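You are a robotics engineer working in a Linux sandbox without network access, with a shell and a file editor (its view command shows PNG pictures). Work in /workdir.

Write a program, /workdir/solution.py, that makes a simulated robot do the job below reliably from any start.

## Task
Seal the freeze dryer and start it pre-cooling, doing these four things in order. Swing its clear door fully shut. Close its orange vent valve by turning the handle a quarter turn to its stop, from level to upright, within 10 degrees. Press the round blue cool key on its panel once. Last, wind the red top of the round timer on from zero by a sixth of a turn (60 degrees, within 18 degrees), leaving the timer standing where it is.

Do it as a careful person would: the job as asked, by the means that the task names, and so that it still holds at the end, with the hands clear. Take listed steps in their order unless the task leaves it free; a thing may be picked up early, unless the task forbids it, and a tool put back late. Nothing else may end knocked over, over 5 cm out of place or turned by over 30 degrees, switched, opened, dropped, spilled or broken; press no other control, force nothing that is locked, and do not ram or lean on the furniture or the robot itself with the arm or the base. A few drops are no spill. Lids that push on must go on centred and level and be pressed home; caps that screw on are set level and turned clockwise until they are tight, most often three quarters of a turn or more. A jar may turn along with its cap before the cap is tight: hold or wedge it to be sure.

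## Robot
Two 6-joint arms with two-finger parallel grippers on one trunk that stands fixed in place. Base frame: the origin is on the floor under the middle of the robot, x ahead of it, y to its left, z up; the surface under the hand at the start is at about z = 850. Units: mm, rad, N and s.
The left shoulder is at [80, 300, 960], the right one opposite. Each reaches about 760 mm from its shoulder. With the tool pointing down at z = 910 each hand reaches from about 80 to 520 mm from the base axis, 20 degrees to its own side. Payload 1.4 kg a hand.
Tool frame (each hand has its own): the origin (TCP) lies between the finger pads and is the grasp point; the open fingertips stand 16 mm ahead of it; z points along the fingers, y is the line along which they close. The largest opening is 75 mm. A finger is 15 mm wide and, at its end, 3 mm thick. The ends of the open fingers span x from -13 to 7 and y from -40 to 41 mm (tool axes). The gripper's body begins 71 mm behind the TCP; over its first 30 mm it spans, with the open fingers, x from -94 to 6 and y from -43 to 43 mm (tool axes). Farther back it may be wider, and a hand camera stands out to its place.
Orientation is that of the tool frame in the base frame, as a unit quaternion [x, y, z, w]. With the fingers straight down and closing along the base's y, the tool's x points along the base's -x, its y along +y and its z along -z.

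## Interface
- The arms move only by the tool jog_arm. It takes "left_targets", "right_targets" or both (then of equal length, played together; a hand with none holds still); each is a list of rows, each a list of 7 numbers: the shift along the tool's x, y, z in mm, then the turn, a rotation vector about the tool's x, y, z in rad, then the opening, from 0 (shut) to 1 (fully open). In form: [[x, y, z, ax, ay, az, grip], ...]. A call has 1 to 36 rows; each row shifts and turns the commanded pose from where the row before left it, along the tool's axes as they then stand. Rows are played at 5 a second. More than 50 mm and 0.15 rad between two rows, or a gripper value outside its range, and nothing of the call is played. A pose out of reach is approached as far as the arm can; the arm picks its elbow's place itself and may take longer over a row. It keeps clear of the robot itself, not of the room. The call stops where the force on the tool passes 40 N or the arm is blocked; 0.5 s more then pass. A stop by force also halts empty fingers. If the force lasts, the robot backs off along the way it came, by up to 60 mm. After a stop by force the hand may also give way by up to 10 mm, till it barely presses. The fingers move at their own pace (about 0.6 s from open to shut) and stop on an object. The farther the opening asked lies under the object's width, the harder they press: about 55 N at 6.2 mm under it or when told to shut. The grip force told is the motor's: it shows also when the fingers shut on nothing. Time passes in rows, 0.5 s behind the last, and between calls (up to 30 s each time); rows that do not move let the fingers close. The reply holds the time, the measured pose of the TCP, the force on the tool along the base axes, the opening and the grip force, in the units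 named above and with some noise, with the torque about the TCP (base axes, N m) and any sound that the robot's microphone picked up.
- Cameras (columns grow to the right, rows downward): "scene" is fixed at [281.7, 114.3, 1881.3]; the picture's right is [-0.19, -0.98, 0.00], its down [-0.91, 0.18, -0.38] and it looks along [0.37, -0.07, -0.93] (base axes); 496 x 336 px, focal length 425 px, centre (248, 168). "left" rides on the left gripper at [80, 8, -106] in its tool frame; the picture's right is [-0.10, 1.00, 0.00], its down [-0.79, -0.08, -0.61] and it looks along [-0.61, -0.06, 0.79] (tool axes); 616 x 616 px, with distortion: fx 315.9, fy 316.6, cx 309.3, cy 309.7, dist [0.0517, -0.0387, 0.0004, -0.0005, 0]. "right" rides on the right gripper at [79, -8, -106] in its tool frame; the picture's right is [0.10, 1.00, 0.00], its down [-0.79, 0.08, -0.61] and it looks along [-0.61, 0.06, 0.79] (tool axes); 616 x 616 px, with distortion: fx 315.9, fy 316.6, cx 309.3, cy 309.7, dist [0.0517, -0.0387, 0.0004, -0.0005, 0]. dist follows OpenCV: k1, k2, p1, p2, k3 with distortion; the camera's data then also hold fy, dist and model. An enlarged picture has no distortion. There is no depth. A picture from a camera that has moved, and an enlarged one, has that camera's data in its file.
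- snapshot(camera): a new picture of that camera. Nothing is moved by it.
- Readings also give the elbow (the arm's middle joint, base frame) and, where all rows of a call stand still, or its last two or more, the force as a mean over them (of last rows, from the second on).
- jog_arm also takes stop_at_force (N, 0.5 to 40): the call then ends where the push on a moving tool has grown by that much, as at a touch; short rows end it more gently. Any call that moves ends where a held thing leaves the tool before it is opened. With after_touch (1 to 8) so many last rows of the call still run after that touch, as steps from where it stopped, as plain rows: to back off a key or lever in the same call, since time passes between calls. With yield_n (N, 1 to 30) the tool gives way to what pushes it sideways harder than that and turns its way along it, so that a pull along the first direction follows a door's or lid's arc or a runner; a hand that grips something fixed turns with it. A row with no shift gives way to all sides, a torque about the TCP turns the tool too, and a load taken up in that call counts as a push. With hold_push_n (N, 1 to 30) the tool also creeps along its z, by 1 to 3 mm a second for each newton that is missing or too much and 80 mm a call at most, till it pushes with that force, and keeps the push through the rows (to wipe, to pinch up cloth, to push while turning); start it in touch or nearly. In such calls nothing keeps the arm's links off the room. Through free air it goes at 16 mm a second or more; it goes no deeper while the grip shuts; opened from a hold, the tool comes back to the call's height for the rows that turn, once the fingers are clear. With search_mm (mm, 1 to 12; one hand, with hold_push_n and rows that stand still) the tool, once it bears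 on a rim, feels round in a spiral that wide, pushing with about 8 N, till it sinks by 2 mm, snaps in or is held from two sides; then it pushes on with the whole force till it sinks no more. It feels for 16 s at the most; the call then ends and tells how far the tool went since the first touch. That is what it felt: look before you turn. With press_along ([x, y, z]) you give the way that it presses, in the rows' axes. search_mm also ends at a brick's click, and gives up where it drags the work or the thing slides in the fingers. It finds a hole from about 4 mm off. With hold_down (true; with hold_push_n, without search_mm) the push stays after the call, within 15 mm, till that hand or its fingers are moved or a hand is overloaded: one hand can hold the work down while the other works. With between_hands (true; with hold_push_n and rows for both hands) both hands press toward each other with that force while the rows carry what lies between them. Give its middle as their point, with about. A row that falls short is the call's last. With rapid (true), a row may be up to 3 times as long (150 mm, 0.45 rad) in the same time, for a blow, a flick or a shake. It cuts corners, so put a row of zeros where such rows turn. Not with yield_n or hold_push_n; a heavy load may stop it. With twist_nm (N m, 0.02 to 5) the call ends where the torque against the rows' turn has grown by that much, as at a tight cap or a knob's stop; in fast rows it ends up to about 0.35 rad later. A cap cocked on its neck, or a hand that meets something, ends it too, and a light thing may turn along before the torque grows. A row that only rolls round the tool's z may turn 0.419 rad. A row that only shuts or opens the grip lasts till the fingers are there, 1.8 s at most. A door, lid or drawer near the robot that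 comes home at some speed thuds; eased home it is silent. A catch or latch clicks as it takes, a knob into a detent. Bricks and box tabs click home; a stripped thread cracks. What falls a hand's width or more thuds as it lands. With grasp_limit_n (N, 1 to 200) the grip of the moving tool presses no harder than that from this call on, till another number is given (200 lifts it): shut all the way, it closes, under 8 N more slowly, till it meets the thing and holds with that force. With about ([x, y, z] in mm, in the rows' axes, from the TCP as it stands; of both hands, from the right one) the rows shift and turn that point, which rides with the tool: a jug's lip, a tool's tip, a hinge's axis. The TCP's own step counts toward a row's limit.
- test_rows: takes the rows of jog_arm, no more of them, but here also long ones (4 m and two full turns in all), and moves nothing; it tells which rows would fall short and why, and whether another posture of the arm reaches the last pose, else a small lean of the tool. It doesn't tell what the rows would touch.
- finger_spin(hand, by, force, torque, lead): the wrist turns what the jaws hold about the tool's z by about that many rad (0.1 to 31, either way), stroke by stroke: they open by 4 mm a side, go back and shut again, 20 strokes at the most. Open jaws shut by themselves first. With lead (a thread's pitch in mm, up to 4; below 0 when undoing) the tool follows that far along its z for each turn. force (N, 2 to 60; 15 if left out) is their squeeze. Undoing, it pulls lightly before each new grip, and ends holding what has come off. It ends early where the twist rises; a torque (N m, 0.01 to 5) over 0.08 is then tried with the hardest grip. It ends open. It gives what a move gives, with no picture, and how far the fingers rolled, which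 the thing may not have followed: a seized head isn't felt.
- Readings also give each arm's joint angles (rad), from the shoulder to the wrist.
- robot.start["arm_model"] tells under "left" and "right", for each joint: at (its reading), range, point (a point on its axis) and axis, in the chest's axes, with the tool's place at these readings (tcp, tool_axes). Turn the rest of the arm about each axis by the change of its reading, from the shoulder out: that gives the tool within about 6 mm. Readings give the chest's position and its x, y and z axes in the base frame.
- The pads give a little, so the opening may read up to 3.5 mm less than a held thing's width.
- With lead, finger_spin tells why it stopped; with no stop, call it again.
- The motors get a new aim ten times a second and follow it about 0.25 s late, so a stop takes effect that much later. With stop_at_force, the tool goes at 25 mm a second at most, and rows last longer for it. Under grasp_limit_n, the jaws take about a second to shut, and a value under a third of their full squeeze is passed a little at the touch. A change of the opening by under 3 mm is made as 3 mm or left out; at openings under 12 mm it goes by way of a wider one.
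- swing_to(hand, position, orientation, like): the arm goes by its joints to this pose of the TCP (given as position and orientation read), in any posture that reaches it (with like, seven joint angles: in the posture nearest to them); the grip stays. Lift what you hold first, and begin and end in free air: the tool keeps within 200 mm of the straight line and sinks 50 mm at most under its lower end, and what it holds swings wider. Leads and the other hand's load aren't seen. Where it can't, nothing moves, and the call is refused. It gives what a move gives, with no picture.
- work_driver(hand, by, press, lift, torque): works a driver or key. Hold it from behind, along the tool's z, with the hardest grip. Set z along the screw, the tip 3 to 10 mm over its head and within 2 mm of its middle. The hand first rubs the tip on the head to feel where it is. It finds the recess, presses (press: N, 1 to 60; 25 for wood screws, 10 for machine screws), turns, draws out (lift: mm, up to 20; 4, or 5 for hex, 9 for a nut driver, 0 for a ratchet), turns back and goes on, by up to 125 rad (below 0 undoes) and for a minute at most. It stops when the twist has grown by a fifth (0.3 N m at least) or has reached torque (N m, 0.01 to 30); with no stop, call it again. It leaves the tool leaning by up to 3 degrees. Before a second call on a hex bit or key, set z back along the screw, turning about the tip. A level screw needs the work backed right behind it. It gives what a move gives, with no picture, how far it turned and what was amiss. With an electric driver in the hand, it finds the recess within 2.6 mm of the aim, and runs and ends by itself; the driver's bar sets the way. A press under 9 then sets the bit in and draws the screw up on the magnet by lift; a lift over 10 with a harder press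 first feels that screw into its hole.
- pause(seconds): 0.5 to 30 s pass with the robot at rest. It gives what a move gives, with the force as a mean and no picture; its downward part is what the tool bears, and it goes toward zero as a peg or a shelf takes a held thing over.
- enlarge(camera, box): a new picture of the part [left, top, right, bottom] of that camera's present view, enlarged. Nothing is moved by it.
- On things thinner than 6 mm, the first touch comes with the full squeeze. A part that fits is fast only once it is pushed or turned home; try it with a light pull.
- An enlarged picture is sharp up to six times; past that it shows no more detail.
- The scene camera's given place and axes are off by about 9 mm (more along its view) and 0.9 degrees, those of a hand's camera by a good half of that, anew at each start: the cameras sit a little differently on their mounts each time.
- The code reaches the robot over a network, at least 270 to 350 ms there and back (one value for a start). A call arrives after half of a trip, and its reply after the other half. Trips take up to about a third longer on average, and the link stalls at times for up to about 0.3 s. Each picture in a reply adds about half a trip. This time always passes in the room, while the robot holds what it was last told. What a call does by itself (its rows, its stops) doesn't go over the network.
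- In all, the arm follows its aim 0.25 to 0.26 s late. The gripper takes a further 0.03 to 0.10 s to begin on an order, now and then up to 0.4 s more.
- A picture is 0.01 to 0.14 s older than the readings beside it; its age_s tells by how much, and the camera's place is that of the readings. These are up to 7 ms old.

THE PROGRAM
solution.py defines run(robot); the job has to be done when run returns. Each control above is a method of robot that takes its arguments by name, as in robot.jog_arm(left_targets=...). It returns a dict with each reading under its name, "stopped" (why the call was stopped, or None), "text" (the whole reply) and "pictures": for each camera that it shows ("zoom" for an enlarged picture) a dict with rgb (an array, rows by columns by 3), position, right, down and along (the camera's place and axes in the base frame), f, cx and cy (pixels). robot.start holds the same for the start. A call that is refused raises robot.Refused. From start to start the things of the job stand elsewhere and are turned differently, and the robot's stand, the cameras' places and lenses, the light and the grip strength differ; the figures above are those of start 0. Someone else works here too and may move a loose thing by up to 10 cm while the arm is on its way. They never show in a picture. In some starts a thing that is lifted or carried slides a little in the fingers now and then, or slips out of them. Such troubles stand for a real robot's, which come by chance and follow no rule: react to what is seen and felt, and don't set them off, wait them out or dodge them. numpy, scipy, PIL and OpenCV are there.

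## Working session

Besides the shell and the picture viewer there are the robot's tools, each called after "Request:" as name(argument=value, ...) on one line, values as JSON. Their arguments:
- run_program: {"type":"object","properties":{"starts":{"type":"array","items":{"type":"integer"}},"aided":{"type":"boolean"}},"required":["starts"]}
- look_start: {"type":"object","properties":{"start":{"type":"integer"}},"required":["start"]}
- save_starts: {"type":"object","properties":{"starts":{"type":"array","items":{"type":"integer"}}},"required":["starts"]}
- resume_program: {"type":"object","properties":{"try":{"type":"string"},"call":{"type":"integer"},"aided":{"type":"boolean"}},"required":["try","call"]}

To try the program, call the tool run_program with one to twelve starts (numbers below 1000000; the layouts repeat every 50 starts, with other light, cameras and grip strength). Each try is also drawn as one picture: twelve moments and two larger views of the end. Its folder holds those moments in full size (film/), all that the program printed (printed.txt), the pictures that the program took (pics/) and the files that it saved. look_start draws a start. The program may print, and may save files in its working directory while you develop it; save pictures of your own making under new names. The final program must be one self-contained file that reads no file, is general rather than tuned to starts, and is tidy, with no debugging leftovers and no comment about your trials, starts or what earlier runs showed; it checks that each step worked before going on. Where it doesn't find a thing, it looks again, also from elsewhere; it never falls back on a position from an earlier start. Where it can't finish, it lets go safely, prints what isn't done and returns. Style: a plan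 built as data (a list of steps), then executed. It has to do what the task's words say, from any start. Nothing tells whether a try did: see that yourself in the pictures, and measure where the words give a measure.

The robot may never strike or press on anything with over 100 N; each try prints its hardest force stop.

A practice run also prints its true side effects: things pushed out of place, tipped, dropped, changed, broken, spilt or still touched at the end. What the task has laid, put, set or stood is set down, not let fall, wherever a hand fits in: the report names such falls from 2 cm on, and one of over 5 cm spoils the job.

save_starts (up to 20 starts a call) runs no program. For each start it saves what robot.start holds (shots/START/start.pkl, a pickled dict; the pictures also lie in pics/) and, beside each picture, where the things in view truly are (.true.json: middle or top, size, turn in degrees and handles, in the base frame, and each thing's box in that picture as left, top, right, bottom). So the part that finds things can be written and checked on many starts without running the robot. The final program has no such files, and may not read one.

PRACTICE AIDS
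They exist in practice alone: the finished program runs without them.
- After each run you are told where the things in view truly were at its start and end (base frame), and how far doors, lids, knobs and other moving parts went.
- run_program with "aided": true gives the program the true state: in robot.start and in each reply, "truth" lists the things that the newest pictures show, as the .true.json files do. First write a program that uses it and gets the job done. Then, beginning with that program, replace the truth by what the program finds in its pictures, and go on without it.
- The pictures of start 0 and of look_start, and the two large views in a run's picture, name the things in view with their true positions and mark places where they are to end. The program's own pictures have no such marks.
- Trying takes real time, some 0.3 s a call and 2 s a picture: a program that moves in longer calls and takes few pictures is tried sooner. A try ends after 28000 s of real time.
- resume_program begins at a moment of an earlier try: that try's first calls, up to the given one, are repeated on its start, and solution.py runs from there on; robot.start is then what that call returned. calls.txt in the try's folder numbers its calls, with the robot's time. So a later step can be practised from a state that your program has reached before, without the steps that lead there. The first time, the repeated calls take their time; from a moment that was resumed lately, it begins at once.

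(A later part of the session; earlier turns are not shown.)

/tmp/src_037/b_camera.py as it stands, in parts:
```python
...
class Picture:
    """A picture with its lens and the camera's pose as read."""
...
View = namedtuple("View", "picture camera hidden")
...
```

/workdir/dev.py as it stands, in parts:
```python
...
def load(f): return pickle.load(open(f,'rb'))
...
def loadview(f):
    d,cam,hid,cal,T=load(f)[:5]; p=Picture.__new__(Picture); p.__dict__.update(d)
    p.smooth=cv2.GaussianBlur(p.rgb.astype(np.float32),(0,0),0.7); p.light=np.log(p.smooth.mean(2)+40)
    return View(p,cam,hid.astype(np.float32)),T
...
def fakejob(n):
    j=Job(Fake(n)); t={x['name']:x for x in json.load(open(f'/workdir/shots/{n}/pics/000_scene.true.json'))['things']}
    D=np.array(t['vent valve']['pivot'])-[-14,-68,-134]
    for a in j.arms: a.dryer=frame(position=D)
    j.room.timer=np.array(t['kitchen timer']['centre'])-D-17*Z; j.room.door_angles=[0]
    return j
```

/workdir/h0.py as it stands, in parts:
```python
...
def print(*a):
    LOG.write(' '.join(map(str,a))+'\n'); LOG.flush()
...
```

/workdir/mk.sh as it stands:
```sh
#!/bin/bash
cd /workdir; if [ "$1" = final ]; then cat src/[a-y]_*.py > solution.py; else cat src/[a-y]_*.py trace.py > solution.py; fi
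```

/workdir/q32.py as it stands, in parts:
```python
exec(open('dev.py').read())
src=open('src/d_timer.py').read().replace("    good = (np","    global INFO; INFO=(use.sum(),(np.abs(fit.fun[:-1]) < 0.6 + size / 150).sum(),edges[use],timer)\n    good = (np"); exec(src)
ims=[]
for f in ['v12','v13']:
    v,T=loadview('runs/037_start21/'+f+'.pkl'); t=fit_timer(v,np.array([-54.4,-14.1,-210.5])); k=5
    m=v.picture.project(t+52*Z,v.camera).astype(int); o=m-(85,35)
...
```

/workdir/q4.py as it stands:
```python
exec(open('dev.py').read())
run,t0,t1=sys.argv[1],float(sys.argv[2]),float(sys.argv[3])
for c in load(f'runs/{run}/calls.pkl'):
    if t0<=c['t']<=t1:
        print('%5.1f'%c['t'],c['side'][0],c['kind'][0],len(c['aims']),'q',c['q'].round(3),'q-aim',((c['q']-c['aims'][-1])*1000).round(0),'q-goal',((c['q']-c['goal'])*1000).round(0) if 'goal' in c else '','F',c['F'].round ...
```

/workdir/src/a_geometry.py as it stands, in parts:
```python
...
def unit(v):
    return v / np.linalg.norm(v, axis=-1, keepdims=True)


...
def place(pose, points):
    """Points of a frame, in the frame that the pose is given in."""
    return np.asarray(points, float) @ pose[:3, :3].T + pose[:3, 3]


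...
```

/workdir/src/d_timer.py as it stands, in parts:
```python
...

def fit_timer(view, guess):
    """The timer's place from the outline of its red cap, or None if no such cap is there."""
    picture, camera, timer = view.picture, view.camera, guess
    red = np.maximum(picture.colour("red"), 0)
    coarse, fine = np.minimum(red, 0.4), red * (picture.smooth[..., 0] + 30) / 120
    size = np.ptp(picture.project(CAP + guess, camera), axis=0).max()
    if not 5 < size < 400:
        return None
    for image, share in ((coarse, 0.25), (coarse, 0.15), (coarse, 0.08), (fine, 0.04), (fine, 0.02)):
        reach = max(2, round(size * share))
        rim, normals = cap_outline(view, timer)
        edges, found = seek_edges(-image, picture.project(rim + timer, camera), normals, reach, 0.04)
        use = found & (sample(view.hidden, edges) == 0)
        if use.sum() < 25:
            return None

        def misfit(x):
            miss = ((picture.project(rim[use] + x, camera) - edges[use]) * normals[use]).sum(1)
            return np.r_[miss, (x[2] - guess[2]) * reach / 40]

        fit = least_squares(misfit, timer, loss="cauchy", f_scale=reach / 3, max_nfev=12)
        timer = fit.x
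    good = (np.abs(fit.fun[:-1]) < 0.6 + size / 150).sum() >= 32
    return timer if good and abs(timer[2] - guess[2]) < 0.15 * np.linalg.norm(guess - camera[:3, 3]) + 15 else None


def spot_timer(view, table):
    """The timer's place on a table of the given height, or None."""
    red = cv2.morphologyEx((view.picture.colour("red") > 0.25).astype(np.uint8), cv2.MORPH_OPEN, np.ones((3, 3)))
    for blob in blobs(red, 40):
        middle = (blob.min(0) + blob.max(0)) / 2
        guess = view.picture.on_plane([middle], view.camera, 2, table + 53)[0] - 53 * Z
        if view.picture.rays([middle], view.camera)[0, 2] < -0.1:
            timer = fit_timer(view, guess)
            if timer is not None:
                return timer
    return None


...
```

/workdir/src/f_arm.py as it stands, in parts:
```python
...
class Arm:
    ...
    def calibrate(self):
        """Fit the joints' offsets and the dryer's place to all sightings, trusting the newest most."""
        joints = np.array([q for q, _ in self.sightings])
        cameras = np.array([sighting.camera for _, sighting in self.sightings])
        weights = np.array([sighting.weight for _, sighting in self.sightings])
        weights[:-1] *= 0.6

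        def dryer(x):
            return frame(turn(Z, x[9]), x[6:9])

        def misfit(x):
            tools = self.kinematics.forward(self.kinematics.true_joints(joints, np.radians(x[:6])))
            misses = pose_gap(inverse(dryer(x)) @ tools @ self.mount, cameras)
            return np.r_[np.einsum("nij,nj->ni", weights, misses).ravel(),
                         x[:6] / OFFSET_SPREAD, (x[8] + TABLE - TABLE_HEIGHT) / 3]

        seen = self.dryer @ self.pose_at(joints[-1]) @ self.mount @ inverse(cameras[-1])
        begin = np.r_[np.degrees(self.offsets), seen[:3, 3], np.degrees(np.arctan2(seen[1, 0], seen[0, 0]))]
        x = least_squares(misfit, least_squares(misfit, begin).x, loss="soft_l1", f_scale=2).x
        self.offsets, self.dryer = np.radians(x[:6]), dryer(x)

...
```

View /workdir/v/a.png

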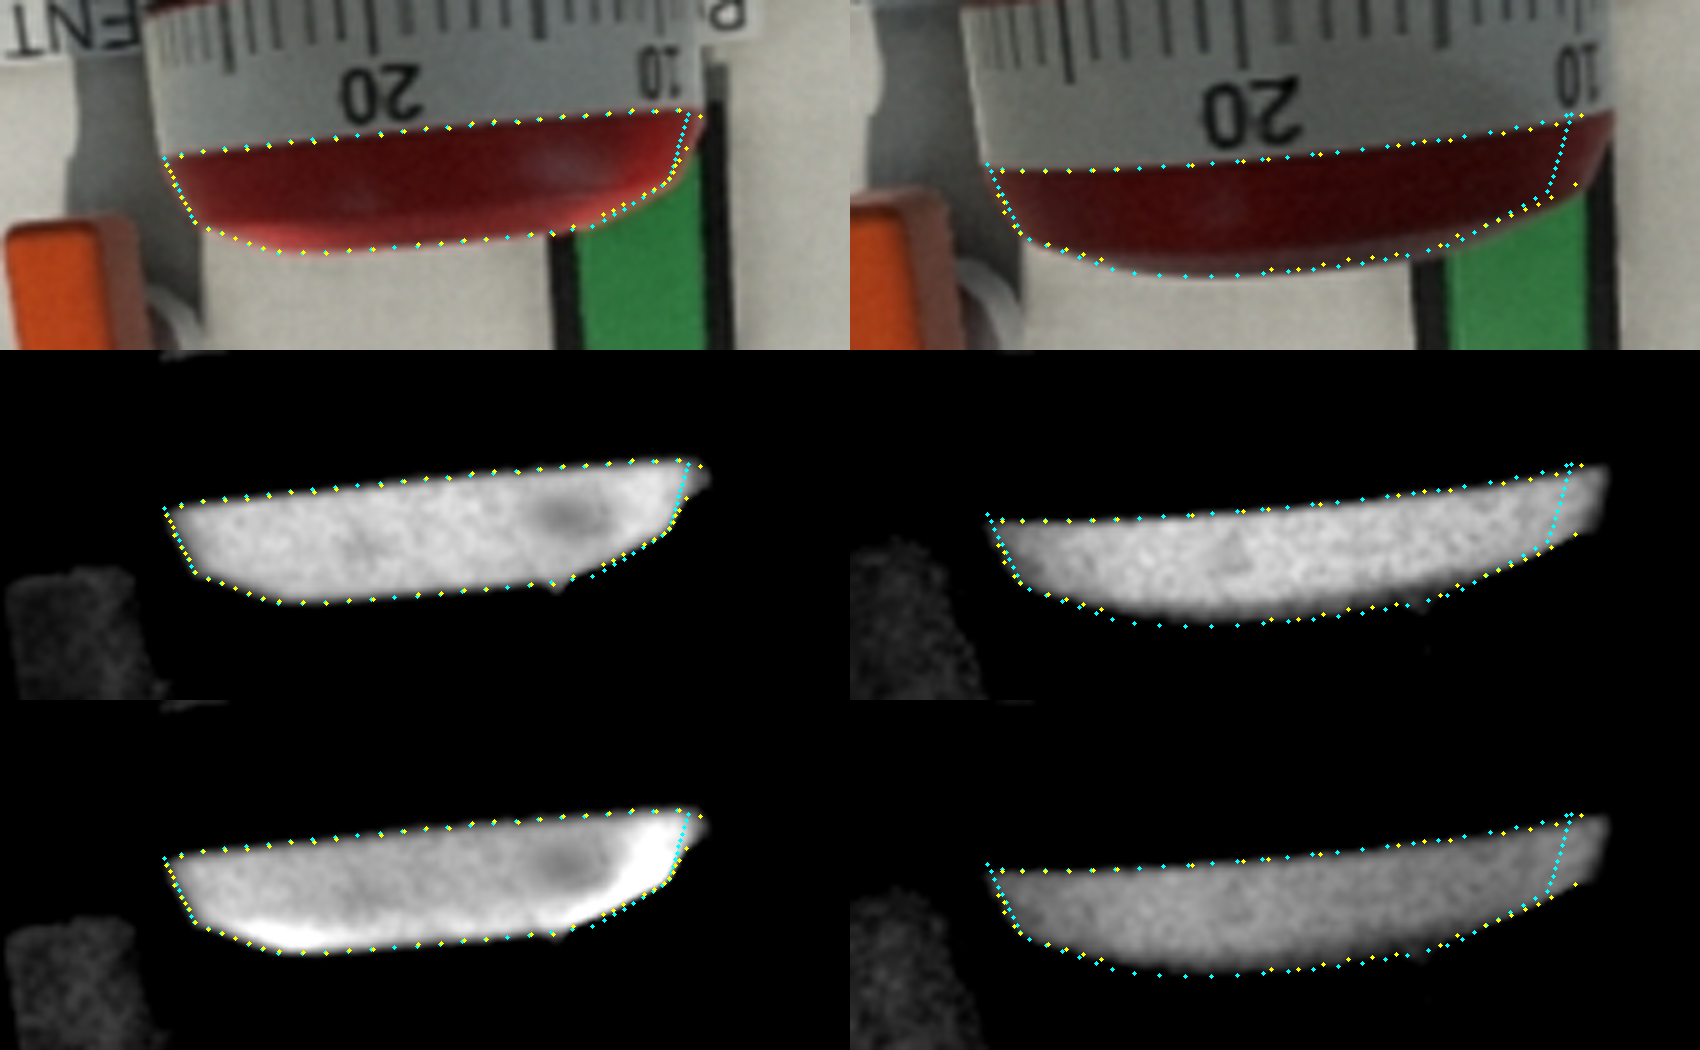

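```bash
cd /workdir && cat > q33.py <<'E'
exec(open('dev.py').read())
V=[(loadview(f)[0],t) for f,t in load('tv.pkl')]
for f in ['v12','v13','v15','v16','v18','v19','v21','v22','v24','v25']: V.append((loadview('runs/037_start21/'+f+'.pkl')[0],np.array([-58,-15,-208.])))
base=open('src/d_timer.py').read(); base=base[base.index('def fit_timer'):base.index('def spot_timer')]
base=base.replace("    good = (np","    global INFO; INFO=(np.abs(fit.fun[:-1]) < 0.6 + size / 150).sum()\n    good = (np")
def var(*pairs):
    s=base
    for a,b in pairs:
        assert a in s; s=s.replace(a,b)
    return s
C=lambda c:('np.minimum(red, 0.4)',f'np.minimum(red, {c})')
F=lambda c:('red * (picture.smooth[..., 0] + 30) / 120',f'np.minimum(red * (picture.smooth[..., 0] + 30) / 120, {c})')
F2=lambda c:('red * (picture.smooth[..., 0] + 30) / 120',f'np.minimum(red, {c})')
L=('"cauchy"','"soft_l1"')
for name,s in dict(base=base,c25=var(C(.25)),L=var(L),c25L=var(C(.25),L),c25f2=var(C(.25),F(.2)),c25f2L=var(C(.25),F(.2),L),c2r2=var(C(.2),F2(.2)),c3r3=var(C(.3),F2(.3)),c3f3L=var(C(.3),F(.3),L)).items():
    exec(s); rows=[]
    for v,t in V:
        d=t+50*Z-v.camera[:3,3]; el=-np.degrees(np.arcsin(unit(d)[2])); u=unit(d); INFO=0
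        g=fit_timer(v,t+(3,-3,0)); rows.append((el,INFO,np.nan if g is None else (g-t)@u))
    A=np.array(rows); o=name.ljust(8)
    for B in [A[:-10][(A[:-10,0]>lo)&(A[:-10,0]<=hi),1:] for lo,hi in ((-9,8),(8,22),(22,90))]+[A[-10:,1:]]:
        o+=' | %2.0f/%2.0f %4.1f±%.1f max %4.1f n%d'%(B[:,0].mean(),B[:,0].min(),np.nanmean(B[:,1]),np.nanstd(B[:,1]),np.nanmax(abs(B[:,1])),np.isnan(B[:,1]).sum())
    print(o)
E
python3 q33.py
```

```text
base     | 56/45  1.9±1.2 max  3.4 n0 | 56/49  2.0±1.2 max  3.8 n0 | 60/44  0.6±1.7 max  4.3 n0 | 49/37  6.5±3.7 max 11.2 n0
c25      | 56/45  1.9±1.1 max  3.7 n0 | 57/52  1.9±1.2 max  3.4 n0 | 60/48  0.6±1.7 max  4.3 n0 | 47/36  5.6±3.2 max 10.7 n0
L        | 55/46  2.2±1.1 max  3.3 n0 | 58/51  2.0±1.2 max  3.5 n0 | 60/45  0.6±1.7 max  4.2 n0 | 48/34  4.0±2.1 max  7.0 n0
c25L     | 56/46  2.1±1.1 max  3.5 n0 | 58/53  2.0±1.3 max  4.0 n0 | 60/48  0.6±1.7 max  4.2 n0 | 49/39  4.4±2.1 max  7.4 n0
c25f2    | 57/47  0.7±2.1 max  3.8 n0 | 62/53  0.1±2.1 max  3.2 n0 | 66/57 -2.4±2.4 max  8.5 n0 | 54/42  2.8±4.4 max  9.1 n0
c25f2L   | 57/48  0.8±2.2 max  4.1 n0 | 60/49  0.2±2.1 max  3.6 n0 | 66/57 -2.4±2.4 max  8.5 n0 | 53/38  1.4±3.1 max  5.3 n0
c2r2     | 58/48  0.6±2.1 max  3.5 n0 | 63/54  0.1±1.8 max  2.8 n0 | 67/57 -2.6±2.5 max  9.5 n0 | 53/40  3.1±4.1 max  9.2 n0
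c3r3     | 55/41  1.8±1.9 max  3.9 n0 | 60/53  1.7±1.5 max  4.1 n0 | 64/54 -0.5±2.1 max  5.9 n0 | 49/37  5.7±4.9 max 13.0 n0
c3f3L    | 57/46  1.5±1.9 max  3.3 n0 | 59/52  1.2±1.8 max  3.6 n0 | 63/56 -0.8±2.1 max  5.0 n0 | 50/36  3.6±3.8 max  9.6 n0
```

```bash
cd /workdir && sed -i 's/^for name,s in dict(.*/for name,s in dict(a=var(C(.25),F(.25),L),b=var(C(.25),F(.3),L),c=var(C(.2),F(.25),L),d=var(C(.25),F(.25),L,(", (fine, 0.02)","")),e=var(C(.25),F(.3),L,(", (fine, 0.02)","")),f=var(C(.25),L,(", (fine, 0.02)",""))).items():/' q33.py && python3 q33.py
```

```text
a        | 56/46  1.2±2.0 max  3.2 n0 | 59/49  0.8±2.0 max  3.4 n0 | 65/57 -1.5±2.3 max  6.5 n0 | 52/38  2.3±3.3 max  8.3 n0
b        | 57/47  1.5±1.9 max  3.6 n0 | 59/50  1.1±1.8 max  3.4 n0 | 63/51 -0.8±2.1 max  5.0 n0 | 49/36  3.2±3.6 max  8.2 n0
c        | 56/47  1.3±2.1 max  3.8 n0 | 59/50  0.8±2.0 max  3.4 n0 | 65/56 -1.5±2.3 max  6.6 n0 | 51/36  2.1±3.1 max  6.1 n0
d        | 63/54  1.4±2.2 max  4.1 n0 | 65/58  0.7±1.9 max  3.7 n0 | 69/62 -1.5±2.3 max  6.7 n0 | 56/42  0.9±2.3 max  3.9 n0
e        | 63/54  1.6±2.0 max  4.2 n0 | 65/58  1.1±1.8 max  3.8 n0 | 68/63 -0.8±2.1 max  5.1 n0 | 55/44  1.4±2.1 max  4.1 n0
f        | 62/54  2.1±1.3 max  4.2 n0 | 64/58  1.8±1.3 max  3.8 n0 | 65/50  0.4±1.7 max  4.0 n0 | 53/43  2.2±1.3 max  4.3 n0
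```

```bash
cd /workdir && python3 - <<'E'
def sub(p,old,new):
    s=open(p).read(); assert s.count(old)==1,(p,old,s.count(old)); open(p,'w').write(s.replace(old,new))
p='src/d_timer.py'
sub(p,'np.minimum(red, 0.4)','np.minimum(red, 0.25)'); sub(p,', (fine, 0.02)',''); sub(p,'"cauchy"','"soft_l1"'); sub(p,'.sum() >= 32','.sum() >= 34')
E
python3 - <<'E'
exec(open('/workdir/dev.py').read())
for n in range(30):
    j=fakejob(n); P=Picture(j.robot.start['pictures']['scene']); s=spot_timer(View(P,P.read,np.zeros_like(P.light)),850); print(n,None if s is None else (s-place(j.right.dryer,j.room.timer)).round(),end='; ')
E
./mk.sh
```

```text
0 [ 15.   1. -23.]; 1 [-18.  21. -17.]; 2 [ 27. -27. -58.]; 3 [  9.  -3. -16.]; 4 [ 21.   1. -40.]; 5 [  4.   1. -24.]; 6 [  7. -19. -10.]; 7 [ 18. -15. -42.]; 8 [ -5.  11. -42.]; 9 [  4. -24. -39.]; 10 [ 10.  36. -44.]; 11 [-16.   8. -11.]; 12 [ 15.  15. -36.]; 13 [ 13.   6. -28.]; 14 [-21.  -3. -28.]; 15 [ 40.  -2. -33.]; 16 [ -9.  -4. -73.]; 17 None; 18 [ 16.  -8. -44.]; 19 [  1.  -4. -35.]; 20 [ 10.  -7. -31.]; 21 [ 27.  19. -32.]; 22 [  0. -10. -43.]; 23 [ -5.  12. -34.]; 24 [ 31.   6. -26.]; 25 [-8. -0. -9.]; 26 [-10.  -5. -21.]; 27 [  7. -24. -34.]; 28 [-12.   9. -13.]; 29 [ 12.   2. -38.]; 
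```

Request:
run_program(starts=[21,71,78,70,67,62,65,63,54,55], aided=true)

```text
start 21: the program ran to its end; ended at 429 s after 160 calls; force stops 0; side effects: none; picture: runs/045_start21/film.png
truly, at the start (base frame, mm): freeze dryer door middle [650.0, 229.0, 1030.0], turned to 40.0 degrees (shut 0.0, open 115.0); vent valve middle [724.0, -50.0, 928.0], turned to 90.0 degrees (shut 0.0, open 90.0); cool key middle [746.0, 18.0, 1062.0], slid to -0.0 (shut 0.0, open 2.0); dial middle [691.0, 6.0, 898.0], turned to 0.0 degrees (shut 0.0, open 355.0); kitchen timer middle [691.0, 6.0, 867.0], turned 153.0 degrees; freeze dryer power switch middle [743.0, 30.0, 920.0], turned to -11.0 degrees (shut 11.0, open -11.0)
truly, at the end (base frame, mm): freeze dryer door middle [736.0, 198.0, 1030.0], turned to -0.0 degrees (shut 0.0, open 115.0); vent valve middle [724.0, -50.0, 928.0], turned to -0.0 degrees (shut 0.0, open 90.0); cool key middle [746.0, 18.0, 1062.0], slid to -0.0 (shut 0.0, open 2.0); dial middle [703.0, 6.0, 898.0], turned to 49.8 degrees (shut 0.0, open 355.0)
truly, parts that move: freeze dryer door turns from 0 (shut) to 115 (open) degrees: 40 at the start, 0 to 40 on the way, -0 at the end; vent valve turns from 0 (shut) to 90 (open) degrees: 90 at the start, -0 to 90 on the way, -0 at the end; cool key slides from 0 (shut) to 2 (open) mm: -0 at the start, -0 to 1.5 on the way, -0 at the end; dial turns from 0 (shut) to 355 (open) degrees: 0 at the start, 0 to 53.1 on the way, 49.8 at the end; freeze dryer power switch turns from 11 (shut) to -11 (open) degrees: -11 at the start, -11 to -11 on the way, -11 at the end; vacuum key slides from 0 (shut) to 2 (open) mm: -0 at the start, -0 to -0 on the way, -0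 at the end; spray bottle trigger turns from 0 (shut) to 20 (open) degrees: -0 at the start, -0 to -0 on the way, -0 at the end
wind the timer: the timer is out of reach
wind the timer: the timer is out of reach
wind the timer: the timer is out of reach
wind the timer: the timer is out of reach
Not done: wind the timer

start 71: the program ran to its end; ended at 390 s after 147 calls; force stops 0; side effects: none; picture: runs/045_start71/film.png
truly, at the start (base frame, mm): freeze dryer door middle [650.0, 229.0, 1030.0], turned to 40.0 degrees (shut 0.0, open 115.0); vent valve middle [724.0, -50.0, 928.0], turned to 90.0 degrees (shut 0.0, open 90.0); cool key middle [746.0, 18.0, 1062.0], slid to -0.0 (shut 0.0, open 2.0); dial middle [691.0, 6.0, 898.0], turned to 0.0 degrees (shut 0.0, open 355.0); kitchen timer middle [691.0, 6.0, 867.0], turned 153.0 degrees; left cupboard door middle [379.0, 314.0, 460.0], turned to 0.0 degrees (shut 0.0, open 108.0); freeze dryer power switch middle [743.0, 30.0, 920.0], turned to -11.0 degrees (shut 11.0, open -11.0)
truly, at the end (base frame, mm): freeze dryer door middle [736.0, 198.0, 1030.0], turned to 0.0 degrees (shut 0.0, open 115.0); vent valve middle [724.0, -50.0, 928.0], turned to -0.0 degrees (shut 0.0, open 90.0); cool key middle [746.0, 18.0, 1062.0], slid to -0.0 (shut 0.0, open 2.0); dial middle [701.0, 8.0, 898.0], turned to 36.6 degrees (shut 0.0, open 355.0)
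truly, parts that move: freeze dryer door turns from 0 (shut) to 115 (open) degrees: 40 at the start, 0 to 40 on the way, 0 at the end; vent valve turns from 0 (shut) to 90 (open) degrees: 90 at the start, -0 to 90 on the way, -0 at the end; cool key slides from 0 (shut) to 2 (open) mm: -0 at the start, -0 to 1.5 on the way, -0 at the end; dial turns from 0 (shut) to 355 (open) degrees: 0 at the start, 0 to 41.6 on the way, 36.6 at the end; left cupboard door turns from 0 (shut) to 108 (open) degrees: 0 at the start, 0 to 0 on the way, 0 at the end; freeze dryer power switch turns from 11 (shut) to -11 (open) degrees: -11 at the start, -11 to -11 on the way, -11 at the end; vacuum key slides from 0 (shut) to 2 (open) mm: -0 at the start, -0 to -0 on the way, -0 at the end; spray bottle trigger turns from 0 (shut) to 20 (open) degrees: -0 at the start, -0 to -0 on the way, -0 at the end
wind the timer: the timer is out of reach
wind the timer: the timer is out of reach
wind the timer: the timer is out of reach
wind the timer: the timer is out of reach
wind the timer: the timer is out of reach
Not done: wind the timer

start 78: the program ran to its end; ended at 325 s after 107 calls; force stops 0; side effects: none; picture: runs/045_start78/film.png
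truly, at the start (base frame, mm): freeze dryer door middle [700.0, 229.0, 1030.0], turned to 40.0 degrees (shut 0.0, open 115.0); vent valve middle [775.0, -50.0, 928.0], turned to 90.0 degrees (shut 0.0, open 90.0); cool key middle [796.0, 18.0, 1062.0], slid to -0.0 (shut 0.0, open 2.0); dial middle [486.0, 85.0, 898.0], turned to 0.0 degrees (shut 0.0, open 355.0); kitchen timer middle [486.0, 85.0, 867.0], turned -129.0 degrees; left cupboard door middle [429.0, 314.0, 460.0], turned to 0.0 degrees (shut 0.0, open 108.0)
truly, at the end (base frame, mm): freeze dryer door middle [786.0, 198.0, 1030.0], turned to 0.0 degrees (shut 0.0, open 115.0); vent valve middle [775.0, -50.0, 928.0], turned to -0.0 degrees (shut 0.0, open 90.0); cool key middle [796.0, 18.0, 1062.0], slid to -0.0 (shut 0.0, open 2.0); dial middle [486.0, 85.0, 898.0], turned to 61.8 degrees (shut 0.0, open 355.0); kitchen timer middle [486.0, 85.0, 867.0], turned -130.0 degrees
truly, parts that move: freeze dryer door turns from 0 (shut) to 115 (open) degrees: 40 at the start, 0 to 40 on the way, 0 at the end; vent valve turns from 0 (shut) to 90 (open) degrees: 90 at the start, -0 to 90 on the way, -0 at the end; cool key slides from 0 (shut) to 2 (open) mm: -0 at the start, -0 to 0.8 on the way, -0 at the end; dial turns from 0 (shut) to 355 (open) degrees: 0 at the start, 0 to 63.8 on the way, 61.8 at the end; left cupboard door turns from 0 (shut) to 108 (open) degrees: 0 at the start, 0 to 0 on the way, 0 at the end; vacuum key slides from 0 (shut) to 2 (open) mm: -0 at the start, -0 to -0 on the way, -0 at the end; freeze dryer power switch turns from 11 (shut) to -11 (open) degrees: -11 at the start, -11 to -11 on the way, -11 at the end; first manifold knob turns from 0 (shut) to 180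 (open) degrees: 0 at the start, 0 to 0 on the way, 0 at the end
All done; the timer is wound by 64 degrees.

start 70: the program ran to its end; ended at 264 s after 93 calls; force stops 0; side effects: none; picture: runs/045_start70/film.png
truly, at the start (base frame, mm): freeze dryer door middle [700.0, 179.0, 1030.0], turned to 40.0 degrees (shut 0.0, open 115.0); vent valve middle [775.0, -100.0, 928.0], turned to 90.0 degrees (shut 0.0, open 90.0); cool key middle [796.0, -32.0, 1062.0], slid to -0.0 (shut 0.0, open 2.0); dial middle [498.0, -24.0, 898.0], turned to 0.0 degrees (shut 0.0, open 355.0); kitchen timer middle [498.0, -24.0, 867.0], turned 14.0 degrees; left cupboard door middle [429.0, 264.0, 460.0], turned to 0.0 degrees (shut 0.0, open 108.0); right cupboard door middle [429.0, -164.0, 460.0], turned to 0.0 degrees (shut 0.0, open 108.0)
truly, at the end (base frame, mm): freeze dryer door middle [786.0, 148.0, 1030.0], turned to 0.0 degrees (shut 0.0, open 115.0); vent valve middle [775.0, -100.0, 928.0], turned to -0.0 degrees (shut 0.0, open 90.0); cool key middle [796.0, -32.0, 1062.0], slid to -0.0 (shut 0.0, open 2.0); dial middle [496.0, -23.0, 898.0], turned to 62.8 degrees (shut 0.0, open 355.0); kitchen timer middle [496.0, -23.0, 867.0], turned 14.0 degrees
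truly, parts that move: freeze dryer door turns from 0 (shut) to 115 (open) degrees: 40 at the start, 0 to 40 on the way, 0 at the end; vent valve turns from 0 (shut) to 90 (open) degrees: 90 at the start, -0 to 90 on the way, -0 at the end; cool key slides from 0 (shut) to 2 (open) mm: -0 at the start, -0 to 1.5 on the way, -0 at the end; dial turns from 0 (shut) to 355 (open) degrees: 0 at the start, 0 to 64.9 on the way, 62.8 at the end; left cupboard door turns from 0 (shut) to 108 (open) degrees: 0 at the start, 0 to 0 on the way, 0 at the end; right cupboard door turns from 0 (shut) to 108 (open) degrees: 0 at the start, 0 to 0 on the way, 0 at the end; vacuum key slides from 0 (shut) to 2 (open) mm: -0 at the start, -0 to -0 on the way, -0 at the end; freeze dryer power switch turns from 11 (shut) to -11 (open) degrees: -11 at the start, -11 to -11 on the way, -11 at the end
All done; the timer is wound by 60 degrees.

start 67: the program ran to its end; ended at 251 s after 86 calls; force stops 0; side effects: none; picture: runs/045_start67/film.png
truly, at the start (base frame, mm): freeze dryer door middle [700.0, 179.0, 1030.0], turned to 40.0 degrees (shut 0.0, open 115.0); vent valve middle [775.0, -100.0, 928.0], turned to 90.0 degrees (shut 0.0, open 90.0); cool key middle [796.0, -32.0, 1062.0], slid to -0.0 (shut 0.0, open 2.0); dial middle [582.0, -214.0, 898.0], turned to 0.0 degrees (shut 0.0, open 355.0); kitchen timer middle [582.0, -214.0, 867.0], turned -59.0 degrees; left cupboard door middle [429.0, 264.0, 460.0], turned to 0.0 degrees (shut 0.0, open 108.0); right cupboard door middle [429.0, -164.0, 460.0], turned to 0.0 degrees (shut 0.0, open 108.0)
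truly, at the end (base frame, mm): freeze dryer door middle [786.0, 148.0, 1030.0], turned to 0.0 degrees (shut 0.0, open 115.0); vent valve middle [775.0, -100.0, 928.0], turned to -0.0 degrees (shut 0.0, open 90.0); cool key middle [796.0, -32.0, 1062.0], slid to -0.0 (shut 0.0, open 2.0); dial middle [583.0, -212.0, 898.0], turned to 58.3 degrees (shut 0.0, open 355.0); kitchen timer middle [583.0, -212.0, 867.0], turned -63.0 degrees
truly, parts that move: freeze dryer door turns from 0 (shut) to 115 (open) degrees: 40 at the start, 0 to 40 on the way, 0 at the end; vent valve turns from 0 (shut) to 90 (open) degrees: 90 at the start, -0 to 90 on the way, -0 at the end; cool key slides from 0 (shut) to 2 (open) mm: -0 at the start, -0 to 1.5 on the way, -0 at the end; dial turns from 0 (shut) to 355 (open) degrees: 0 at the start, 0 to 60.5 on the way, 58.3 at the end; left cupboard door turns from 0 (shut) to 108 (open) degrees: 0 at the start, 0 to 0 on the way, 0 at the end; right cupboard door turns from 0 (shut) to 108 (open) degrees: 0 at the start, 0 to 0 on the way, 0 at the end; vacuum key slides from 0 (shut) to 2 (open) mm: -0 at the start, -0 to -0 on the way, -0 at the end; freeze dryer power switch turns from 11 (shut) to -11 (open) degrees: -11 at the start, -11 to -11 on the way, -11 at the end
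All done; the timer is wound by 61 degrees.

start 62: the program ran to its end; ended at 308 s after 110 calls; force stops 1, the hardest at 40 N; side effects: none; picture: runs/045_start62/film.png
truly, at the start (base frame, mm): freeze dryer door middle [700.0, 179.0, 1030.0], turned to 40.0 degrees (shut 0.0, open 115.0); vent valve middle [775.0, -100.0, 928.0], turned to 90.0 degrees (shut 0.0, open 90.0); cool key middle [796.0, -32.0, 1062.0], slid to -0.0 (shut 0.0, open 2.0); dial middle [542.0, -46.0, 898.0], turned to 0.0 degrees (shut 0.0, open 355.0); kitchen timer middle [542.0, -46.0, 867.0], turned 58.0 degrees; left cupboard door middle [429.0, 264.0, 460.0], turned to 0.0 degrees (shut 0.0, open 108.0); right cupboard door middle [429.0, -164.0, 460.0], turned to 0.0 degrees (shut 0.0, open 108.0)
truly, at the end (base frame, mm): freeze dryer door middle [786.0, 148.0, 1030.0], turned to 0.0 degrees (shut 0.0, open 115.0); vent valve middle [775.0, -100.0, 928.0], turned to -0.0 degrees (shut 0.0, open 90.0); cool key middle [796.0, -32.0, 1062.0], slid to -0.0 (shut 0.0, open 2.0); dial middle [543.0, -46.0, 898.0], turned to 62.4 degrees (shut 0.0, open 355.0); kitchen timer middle [543.0, -46.0, 867.0], turned 56.0 degrees
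truly, parts that move: freeze dryer door turns from 0 (shut) to 115 (open) degrees: 40 at the start, 0 to 40 on the way, 0 at the end; vent valve turns from 0 (shut) to 90 (open) degrees: 90 at the start, -0 to 90 on the way, -0 at the end; cool key slides from 0 (shut) to 2 (open) mm: -0 at the start, -0 to 1.5 on the way, -0 at the end; dial turns from 0 (shut) to 355 (open) degrees: 0 at the start, 0 to 64.7 on the way, 62.4 at the end; left cupboard door turns from 0 (shut) to 108 (open) degrees: 0 at the start, 0 to 0 on the way, 0 at the end; right cupboard door turns from 0 (shut) to 108 (open) degrees: 0 at the start, 0 to 0 on the way, 0 at the end; vacuum key slides from 0 (shut) to 2 (open) mm: -0 at the start, -0 to -0 on the way, -0 at the end; freeze dryer power switch turns from 11 (shut) to -11 (open) degrees: -11 at the start, -11 to -11 on the way, -11 at the end
press the cool key: the right arm was stopped: stopped in row 6 (right hand): the force on the tool passed its limit at 40 N (the readings are from after the stop); the commanded pose is now the measured one
All done; the timer is wound by 61 degrees.

start 65: the program ran to its end; ended at 351 s after 127 calls; force stops 0; side effects: none; picture: runs/045_start65/film.png
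truly, at the start (base frame, mm): freeze dryer door middle [650.0, 179.0, 1030.0], turned to 40.0 degrees (shut 0.0, open 115.0); vent valve middle [724.0, -100.0, 928.0], turned to 90.0 degrees (shut 0.0, open 90.0); cool key middle [746.0, -32.0, 1062.0], slid to -0.0 (shut 0.0, open 2.0); dial middle [700.0, -120.0, 898.0], turned to 0.0 degrees (shut 0.0, open 355.0); kitchen timer middle [700.0, -120.0, 867.0], turned 178.0 degrees; vacuum key middle [746.0, -94.0, 1062.0], slid to -0.0 (shut 0.0, open 2.0); freeze dryer power switch middle [743.0, -20.0, 920.0], turned to -11.0 degrees (shut 11.0, open -11.0)
truly, at the end (base frame, mm): freeze dryer door middle [736.0, 148.0, 1030.0], turned to 0.0 degrees (shut 0.0, open 115.0); vent valve middle [724.0, -100.0, 928.0], turned to -0.0 degrees (shut 0.0, open 90.0); cool key middle [746.0, -32.0, 1062.0], slid to -0.0 (shut 0.0, open 2.0); dial middle [686.0, -122.0, 898.0], turned to 61.1 degrees (shut 0.0, open 355.0); kitchen timer middle [686.0, -122.0, 867.0], turned 170.0 degrees; vacuum key middle [746.0, -94.0, 1062.0], slid to -0.0 (shut 0.0, open 2.0)
truly, parts that move: freeze dryer door turns from 0 (shut) to 115 (open) degrees: 40 at the start, 0 to 40 on the way, 0 at the end; vent valve turns from 0 (shut) to 90 (open) degrees: 90 at the start, -0 to 90 on the way, -0 at the end; cool key slides from 0 (shut) to 2 (open) mm: -0 at the start, -0 to 1.5 on the way, -0 at the end; dial turns from 0 (shut) to 355 (open) degrees: 0 at the start, 0 to 63.1 on the way, 61.1 at the end; vacuum key slides from 0 (shut) to 2 (open) mm: -0 at the start, -0 to -0 on the way, -0 at the end; freeze dryer power switch turns from 11 (shut) to -11 (open) degrees: -11 at the start, -11 to -11 on the way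, -11 at the end; spray bottle trigger turns from 0 (shut) to 20 (open) degrees: -0 at the start, -0 to -0 on the way, -0 at the end
All done; the timer is wound by 63 degrees.

start 63: the program ran to its end; ended at 425 s after 149 calls; force stops 1, the hardest at 40 N; side effects: none; picture: runs/045_start63/film.png
truly, at the start (base frame, mm): freeze dryer door middle [700.0, 179.0, 1030.0], turned to 40.0 degrees (shut 0.0, open 115.0); vent valve middle [775.0, -100.0, 928.0], turned to 90.0 degrees (shut 0.0, open 90.0); cool key middle [796.0, -32.0, 1062.0], slid to -0.0 (shut 0.0, open 2.0); dial middle [657.0, -149.0, 898.0], turned to 0.0 degrees (shut 0.0, open 355.0); kitchen timer middle [657.0, -149.0, 867.0], turned 32.0 degrees; left cupboard door middle [429.0, 264.0, 460.0], turned to 0.0 degrees (shut 0.0, open 108.0); right cupboard door middle [429.0, -164.0, 460.0], turned to 0.0 degrees (shut 0.0, open 108.0)
truly, at the end (base frame, mm): freeze dryer door middle [786.0, 148.0, 1030.0], turned to 0.0 degrees (shut 0.0, open 115.0); vent valve middle [775.0, -100.0, 928.0], turned to -0.0 degrees (shut 0.0, open 90.0); cool key middle [796.0, -32.0, 1062.0], slid to -0.0 (shut 0.0, open 2.0); dial middle [643.0, -158.0, 898.0], turned to 63.3 degrees (shut 0.0, open 355.0); kitchen timer middle [643.0, -158.0, 867.0], turned 33.0 degrees
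truly, parts that move: freeze dryer door turns from 0 (shut) to 115 (open) degrees: 40 at the start, 0 to 40 on the way, 0 at the end; vent valve turns from 0 (shut) to 90 (open) degrees: 90 at the start, -0 to 90 on the way, -0 at the end; cool key slides from 0 (shut) to 2 (open) mm: -0 at the start, -0 to 1.5 on the way, -0 at the end; dial turns from 0 (shut) to 355 (open) degrees: 0 at the start, 0 to 65.6 on the way, 63.3 at the end; left cupboard door turns from 0 (shut) to 108 (open) degrees: 0 at the start, 0 to 0 on the way, 0 at the end; right cupboard door turns from 0 (shut) to 108 (open) degrees: 0 at the start, 0 to 0 on the way, 0 at the end; vacuum key slides from 0 (shut) to 2 (open) mm: -0 at the start, -0 to -0 on the way, -0 at the end; freeze dryer power switch turns from 11 (shut) to -11 (open) degrees: -11 at the start, -11 to -11 on the way, -11 at the end
press the cool key: the right arm was stopped: stopped in row 6 (right hand): the force on the tool passed its limit at 40 N (the readings are from after the stop); the commanded pose is now the measured one
All done; the timer is wound by 61 degrees.

start 54: the program ran to its end; ended at 246 s after 88 calls; force stops 0; side effects: none; picture: runs/045_start54/film.png
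truly, at the start (base frame, mm): freeze dryer door middle [650.0, 179.0, 1030.0], turned to 40.0 degrees (shut 0.0, open 115.0); vent valve middle [724.0, -100.0, 928.0], turned to 90.0 degrees (shut 0.0, open 90.0); cool key middle [746.0, -32.0, 1062.0], slid to -0.0 (shut 0.0, open 2.0); dial middle [373.0, -140.0, 898.0], turned to 0.0 degrees (shut 0.0, open 355.0); kitchen timer middle [373.0, -140.0, 867.0], turned -33.0 degrees; vacuum key middle [746.0, -94.0, 1062.0], slid to -0.0 (shut 0.0, open 2.0); freeze dryer power switch middle [743.0, -20.0, 920.0], turned to -11.0 degrees (shut 11.0, open -11.0)
truly, at the end (base frame, mm): freeze dryer door middle [736.0, 148.0, 1030.0], turned to 0.0 degrees (shut 0.0, open 115.0); vent valve middle [724.0, -100.0, 928.0], turned to -0.0 degrees (shut 0.0, open 90.0); cool key middle [746.0, -32.0, 1062.0], slid to -0.0 (shut 0.0, open 2.0); dial middle [372.0, -139.0, 898.0], turned to 62.7 degrees (shut 0.0, open 355.0); kitchen timer middle [372.0, -139.0, 867.0], turned -34.0 degrees; vacuum key middle [746.0, -94.0, 1062.0], slid to -0.0 (shut 0.0, open 2.0)
truly, parts that move: freeze dryer door turns from 0 (shut) to 115 (open) degrees: 40 at the start, 0 to 40 on the way, 0 at the end; vent valve turns from 0 (shut) to 90 (open) degrees: 90 at the start, -0 to 90 on the way, -0 at the end; cool key slides from 0 (shut) to 2 (open) mm: -0 at the start, -0 to 1.5 on the way, -0 at the end; dial turns from 0 (shut) to 355 (open) degrees: 0 at the start, 0 to 64.5 on the way, 62.7 at the end; vacuum key slides from 0 (shut) to 2 (open) mm: -0 at the start, -0 to -0 on the way, -0 at the end; freeze dryer power switch turns from 11 (shut) to -11 (open) degrees: -11 at the start, -11 to -11 on the way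, -11 at the end
All done; the timer is wound by 60 degrees.

start 55: the program ran to its end; ended at 257 s after 88 calls; force stops 0; side effects: none; picture: runs/045_start55/film.png
truly, at the start (base frame, mm): freeze dryer door middle [650.0, 279.0, 1030.0], turned to 40.0 degrees (shut 0.0, open 115.0); vent valve middle [724.0, 0.0, 928.0], turned to 90.0 degrees (shut 0.0, open 90.0); cool key middle [746.0, 68.0, 1062.0], slid to -0.0 (shut 0.0, open 2.0); dial middle [360.0, -122.0, 898.0], turned to 0.0 degrees (shut 0.0, open 355.0); kitchen timer middle [360.0, -122.0, 867.0], turned 60.0 degrees; freeze dryer power switch middle [743.0, 80.0, 920.0], turned to -11.0 degrees (shut 11.0, open -11.0); left cupboard door middle [379.0, 364.0, 460.0], turned to 0.0 degrees (shut 0.0, open 108.0)
truly, at the end (base frame, mm): freeze dryer door middle [736.0, 248.0, 1030.0], turned to 0.0 degrees (shut 0.0, open 115.0); vent valve middle [724.0, 0.0, 928.0], turned to -0.0 degrees (shut 0.0, open 90.0); cool key middle [746.0, 68.0, 1062.0], slid to -0.0 (shut 0.0, open 2.0); dial middle [360.0, -122.0, 898.0], turned to 62.8 degrees (shut 0.0, open 355.0); kitchen timer middle [360.0, -122.0, 867.0], turned 60.0 degrees
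truly, parts that move: freeze dryer door turns from 0 (shut) to 115 (open) degrees: 40 at the start, 0 to 40 on the way, 0 at the end; vent valve turns from 0 (shut) to 90 (open) degrees: 90 at the start, -0 to 90 on the way, -0 at the end; cool key slides from 0 (shut) to 2 (open) mm: -0 at the start, -0 to 1.5 on the way, -0 at the end; dial turns from 0 (shut) to 355 (open) degrees: 0 at the start, 0 to 64.6 on the way, 62.8 at the end; freeze dryer power switch turns from 11 (shut) to -11 (open) degrees: -11 at the start, -11 to -11 on the way, -11 at the end; left cupboard door turns from 0 (shut) to 108 (open) degrees: 0 at the start, 0 to 0 on the way, 0 at the end; vacuum key slides from 0 (shut) to 2 (open) mm: -0 at the start, -0 to -0 on the way, -0 at the end; spray bottle trigger turns from 0 (shut) to 20 (open) degrees: -0 at the start, -0 to -0 on the way, -0 at the end
All done; the timer is wound by 60 degrees.
```

```bash
cd /workdir && for s in 78; do echo == $s; awk '/key_touch/{p=1} p{print} /== press/{p=0}' runs/045_start$s/log.txt | cut -c1-200; done; python3 q4.py 045_start78 215 232; for s in 21 62; do echo == $s; awk '/== press/{p=1} p{print}' runs/045_start$s/log.txt | cut -c1-170; done
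```

```text
== 78
  190 key_touch (left 75.0 [-35.3  15.4  29.9]) 0.7s
  202 travel r [-424.1 -338.4   25.8] F [ 1.4 -0.   2.1] gap 74.9 bend 2.25  err [-0.8  0.   5.8 -0.7 -3.1 -0.3]
  213 travel l [-110.6   16.5   30.3] F [-4.2  3.1  0.5] gap 74.9 bend 1.44  err [-0.3  1.2  0.4 -1.5  0.2 -0. ]
  213 look v11 l 159 0.73 moved [ 4.  -1.7  1.   1.2  1.7  0.8] D [ 802.1   18.1 1061.6] [ 0.   0.4 -0.5  4.5  1.4  5.1]
  221 settle l [-71.6  14.6  31.7] F [-7.   2.7  1.2] gap 74.9 bend 1.20  err [-1.4 -0.8  1.8 -0.2 -1.2  1.4]
  221 look v12 l 130 0.65 moved [ 1.5 -0.8  2.4  1.6  1.5 -2.8] D [ 803.1   19.2 1061.2] [ 0.   0.6 -0.4  4.4  1.5  5.1]
  228 settle l [-50.3  15.8  31.9] F [-8.3  1.9  0.8] gap 74.9 bend 1.01  err [-0.   0.5  2.   1.  -1.7  0.9]
  228 look v13 l 119 0.61 moved [ 6.3  6.4  4.5  3.2  2.6 -6.3] D [ 802.3   16.9 1059.1] [ 0.   0.8 -0.3  4.4  1.   5.1]
  233 settle l [-46.3  16.9  29.3] F [-8.1  3.9  0.6] gap 74.9 bend 0.98  err [ 0.9  1.5 -0.7 -0.6  0.  -0.5]
  236 poke l [-68.7  14.1  28. ] F [ 2.5 -0.4  0.1] gap 74.9 bend 1.18  [-35.3  15.4  29.9]
  242 back_off l [-121.5   43.5    4.9] F [ 4.5 -2.1 -1.2] gap 74.9 bend 1.62 
  254 travel l [-422.   307.4   22.5] F [ 2.7 -0.3  1.7] gap 74.9 bend 2.30  err [-1.3  0.5  2.5  1.4 -2.8 -0.7]
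  261 travel r [-169.6 -109.5  -23.6] F [-5.1 -4.  -1.5] gap 74.9 bend 1.19  err [ 0.4  0.5 -3.6 -0.5  1.2 -0.4]
  261 look v14 r 199 0.90 moved [ 1.6 -2.4 -0.9  0.3 -0.1  1.1] D [ 802.7   19.8 1061.6] [ 0.  -0.2 -0.2 -2.  -0.8  1.5]
  261 display_width 0.87 
  261 == press the cool key True (0.0 -0.0 -0.0 0.0 (486.0 85.0) -129.0)
221.1 l f 18 q [ 0.43  0.97  1.2  -0.99  1.46 -1.63] q-aim [  4. -14.  12. -12.  10.  -1.] q-goal [ 4. -2.  2. -5. 10. -5.] F [-7.  3.  1.] 
227.9 l f 13 q [ 0.41  1.06  1.01 -0.9   1.44 -1.63] q-aim [  3. -12.   6. -11.   6. -12.] q-goal [-0.  1. -4. -2.  2. -9.] F [-8.  2.  1.] 
== 21
  218 == press the cool key True (0.0 -0.0 -0.0 0.0 (691.0 6.0) 153.0)
  218 spot_timer [719.2  24.9 814.8] 
  218 winding_stroke (2.7 left 24 -3.6 21.7) 1.3s
  230 travel r [-374.5 -332.1   21.9] F [2.3 0.7 1.4] gap 74.8 bend 2.25  err [-1.3 -0.1  1.9  0.1 -1.7 -0.8]
  241 travel l [-131.    -7.5 -121. ] F [-3.4  2.4  1.7] gap 75.0 bend 1.31  err [ 2.1 -2.4  5.1 -1.8 -3.3  0.3]
  241 spot_timer None 
  241 spot_timer None 
  258 settle l [ -60.9  -11.6 -155.5] F [ 0.8 -1.   2. ] gap 75.0 bend 0.73  err [ 0.7  0.2 -0.7  0.  -0.1 -0.2]
  260 grip l [ -60.2  -11.3 -157.7] F [-2.9  1.6  1. ] gap 61.0 bend 0.74 
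  260 index_mark None 
  264 bear l [ -56.4  -11.2 -157. ] F [ 3.6 -1.9  0.1] gap 61.0 bend 0.91 
  270 back_off l [ -92.1    7.9 -151. ] F [ 5.7 -3.2  0.1] gap 75.0 bend 1.23 
  270 spot_timer None 
  270 top_turn 22.0 
  270 index_mark None 
  276 back_off l [-120.4   22.1 -138.9] F [ 4.3 -1.5 -0.8] gap 75.0 bend 1.44 
  276 spot_timer [727.1  23.3 802.8] 
  276 winding_stroke (3.4 left 24 -5.9 17.4) 0.9s
  280 travel l [-123.9   -6.7 -125.8] F [-3.6  3.1 -0.1] gap 75.0 bend 1.26  err [ 0.1  1.7 -3.5 -0.1  1.5 -0.8]
  280 spot_timer None 
  280 spot_timer None 
  295 settle l [ -56.8  -11.9 -153.7] F [-8.5  3.9 -0.4] gap 75.0 bend 0.71  err [ 0.4  0.1  1.  -0.6 -0.8  0.2]
  296 grip l [ -56.8  -11.7 -152.9] F [ 3.5 -2.9  2.1] gap 60.8 bend 0.70 
  296 index_mark None 
  301 bear l [ -53.8  -10.9 -153.2] F [-2.3 -0.  -0.7] gap 60.8 bend 0.86 
  307 back_off l [ -89.3    6.7 -144.8] F [ 7.  -3.  -1.2] gap 75.0 bend 1.19 
  307 spot_timer None 
  307 top_turn 17.0 
  307 index_mark None 
  312 back_off l [-117.5   19.7 -129.9] F [ 6.1 -3.   0.1] gap 75.0 bend 1.40 
  312 spot_timer [728.1  24.3 809.5] 
  312 winding_stroke (1.0 left 24 -4.1 20.9) 0.6s
  316 travel l [-120.2  -11.9 -122.3] F [-5.1  4.4  0.3] gap 75.0 bend 1.19  err [ 0.9 -0.5  0.2  0.8  0.4 -0.1]
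  316 spot_timer None 
  316 spot_timer None 
  336 settle l [ -54.2  -12.2 -155.8] F [-10.6   5.7  -0.3] gap 75.0 bend 0.60  err [ 0.3 -0.1 -0.9  1.1  1.1 -0.7]
  338 grip l [ -54.9  -12.8 -155.1] F [ 1.8 -1.   1. ] gap 61.0 bend 0.60 
  338 index_mark None 
  342 bear l [ -51.2  -11.  -154.8] F [ 2.  -0.7 -2.4] gap 61.0 bend 0.83 
  348 back_off l [ -86.1    6.7 -143.6] F [ 6.9 -3.  -0.4] gap 75.0 bend 1.18 
  348 spot_timer None 
  348 top_turn 20.0 
  348 index_mark None 
  354 back_off l [-114.3   20.3 -129. ] F [ 5.7 -2.4 -0.3] gap 75.0 bend 1.40 
  354 spot_timer [731.   24.4 810. ] 
  354 winding_stroke (-6.5 left 24 -9.9 29.0) 
  354 spot_timer [729.4  24.8 814.3] 
  358 travel l [-143.8   32.3  -57.4] F [ 1.8  0.2 -2.6] gap 75.0 bend 1.27  err [ 1.9  1.9  2.2 -1.  -0.5  0.3]
  358 spot_timer [ -47.4  -16.5 -209.3] 
  358 winding_stroke (-6.1 left 24 -9.8 29.6) 
  358 spot_timer [727.7  25.3 818.8] 
  366 travel l [-136.8   25.8  -45.4] F [-6.4  3.7 -2.3] gap 75.0 bend 0.65  err [ 1.1  0.9 -1.7  0.2  0.3  0.5]
  366 spot_timer [ -47.2  -17.  -211.2] 
  366 winding_stroke (4.4 left 24 -7.0 15.2) 0.6s
  374 travel l [-121.5   -7.6 -124. ] F [ 5.  -2.4 -0.2] gap 75.0 bend 1.26  err [ 0.6  0.2  3.2 -0.3  0.   1.1]
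  374 spot_timer None 
  374 spot_timer None 
  391 settle l [ -51.   -11.  -155.5] F [-2.5  1.5 -1. ] gap 75.0 bend 0.62  err [ 0.4  1.2 -0.6  0.5  0.7 -0.1]
  392 grip l [ -51.   -11.3 -155. ] F [ 0.2 -1.  -0.8] gap 60.8 bend 0.63 
  392 index_mark None 
  396 bear l [ -48.1  -10.8 -155.3] F [-1.7  0.9  0.3] gap 61.0 bend 0.79 
  403 back_off l [ -83.6    6.3 -144.1] F [ 7.1 -2.7 -0.5] gap 75.0 bend 1.15 
  403 spot_timer None 
  403 top_turn 13.0 
  403 index_mark None 
  409 back_off l [-113.6   18.8 -129.6] F [ 8.7 -3.7 -0.4] gap 75.0 bend 1.38 
  409 spot_timer [732.9  24.3 813. ] 
  412 travel l [-131.4   27.8  -60.1] F [-0.9 -0.5 -2.4] gap 75.0 bend 1.17  err [-1.4 -0.5 -0.6 -0.6  0.1  0.9]
  412 spot_timer [ -42.9  -13.1 -209.4] 
  412 winding_stroke (-7.5 left 24 -11.7 25.0) 
  412 spot_timer [730.3  25.1 819.8] 
  417 travel l [-145.1   32.8  -62.7] F [ 5.5 -3.4  0.7] gap 75.0 bend 1.29  err [ 0.5 -0.1 -0.3 -0.1 -0.2 -0.9]
  417 spot_timer [ -43.3  -13.5 -209.3] 
  417 winding_stroke (-7.2 left 24 -11.5 25.5) 
  417 == wind the timer False (-0.0 -0.0 -0.0 50.8 (703.0 6.0) 141.0)
  428 travel l [-373.9  298.1   24.1] F [ 2.5 -0.3  2. ] gap 75.0 bend 2.25  err [-1.4 -0.2  4.1  1.9 -2.  -0.3]
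  429 travel r [-374.1 -331.7   13.7] F [-1.6  0.4 -1.9] gap 74.8 bend 2.25  err [-0.8  0.3 -6.3  0.3  4.   1. ]
== 62
  248 == press the cool key True (0.0 -0.0 -0.0 0.0 (542.0 -46.0) 58.0)
  248 spot_timer [548.7 -35.9 818.7] 
  248 winding_stroke (41.6 right 60 60.5 65.0) 2.4s
  260 travel r [-277.6  -46.7  -90.3] F [3.1 1.3 1.8] gap 74.5 bend 0.85  err [ 0.7  0.5 -2.  -0.4  1.3  0. ]
  260 spot_timer [-261.    -9.6 -208.8] 
  260 spot_timer [-261.1   -9.9 -209.3] 
  276 settle r [-260.6  -12.6 -148.4] F [-6.  -1.8 -0.7] gap 74.5 bend 0.90  err [ 2.1  0.3  2.8  0.1 -1.8  0.2]
  278 grip r [-260.5  -11.6 -148.2] F [-11.4  -5.2   0. ] gap 60.8 bend 0.88 
  278 index_mark None 
  286 bear r [-260.3  -11.4 -148.1] F [6.2 2.4 5.2] gap 60.8 bend 0.84 
  290 back_off r [-283.7   -7.7 -115.4] F [ 2.4  1.5 -0.6] gap 74.7 bend 0.84 
  290 spot_timer [-258.2  -12.  -208.8] 
  290 top_turn 65.0 
  290 index_mark None 
  294 back_off r [-300.8   -6.3  -83.7] F [ 1.8  0.9 -1.1] gap 74.7 bend 0.80 
  294 == wind the timer True (0.0 -0.0 -0.0 64.0 (543.0 -46.0) 56.0)
  297 travel l [-423.7  352.9   18.7] F [-1.8 -1.6 -0.9] gap 75.0 bend 2.27  err [ 0.5  0.8 -1.3 -0.4  0.9  0.3]
  308 travel r [-424.  -289.1   20.9] F [1.8 0.5 3.4] gap 74.7 bend 2.28  err [-0.5  0.5  0.9  0.3 -0.2 -1.2]
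```

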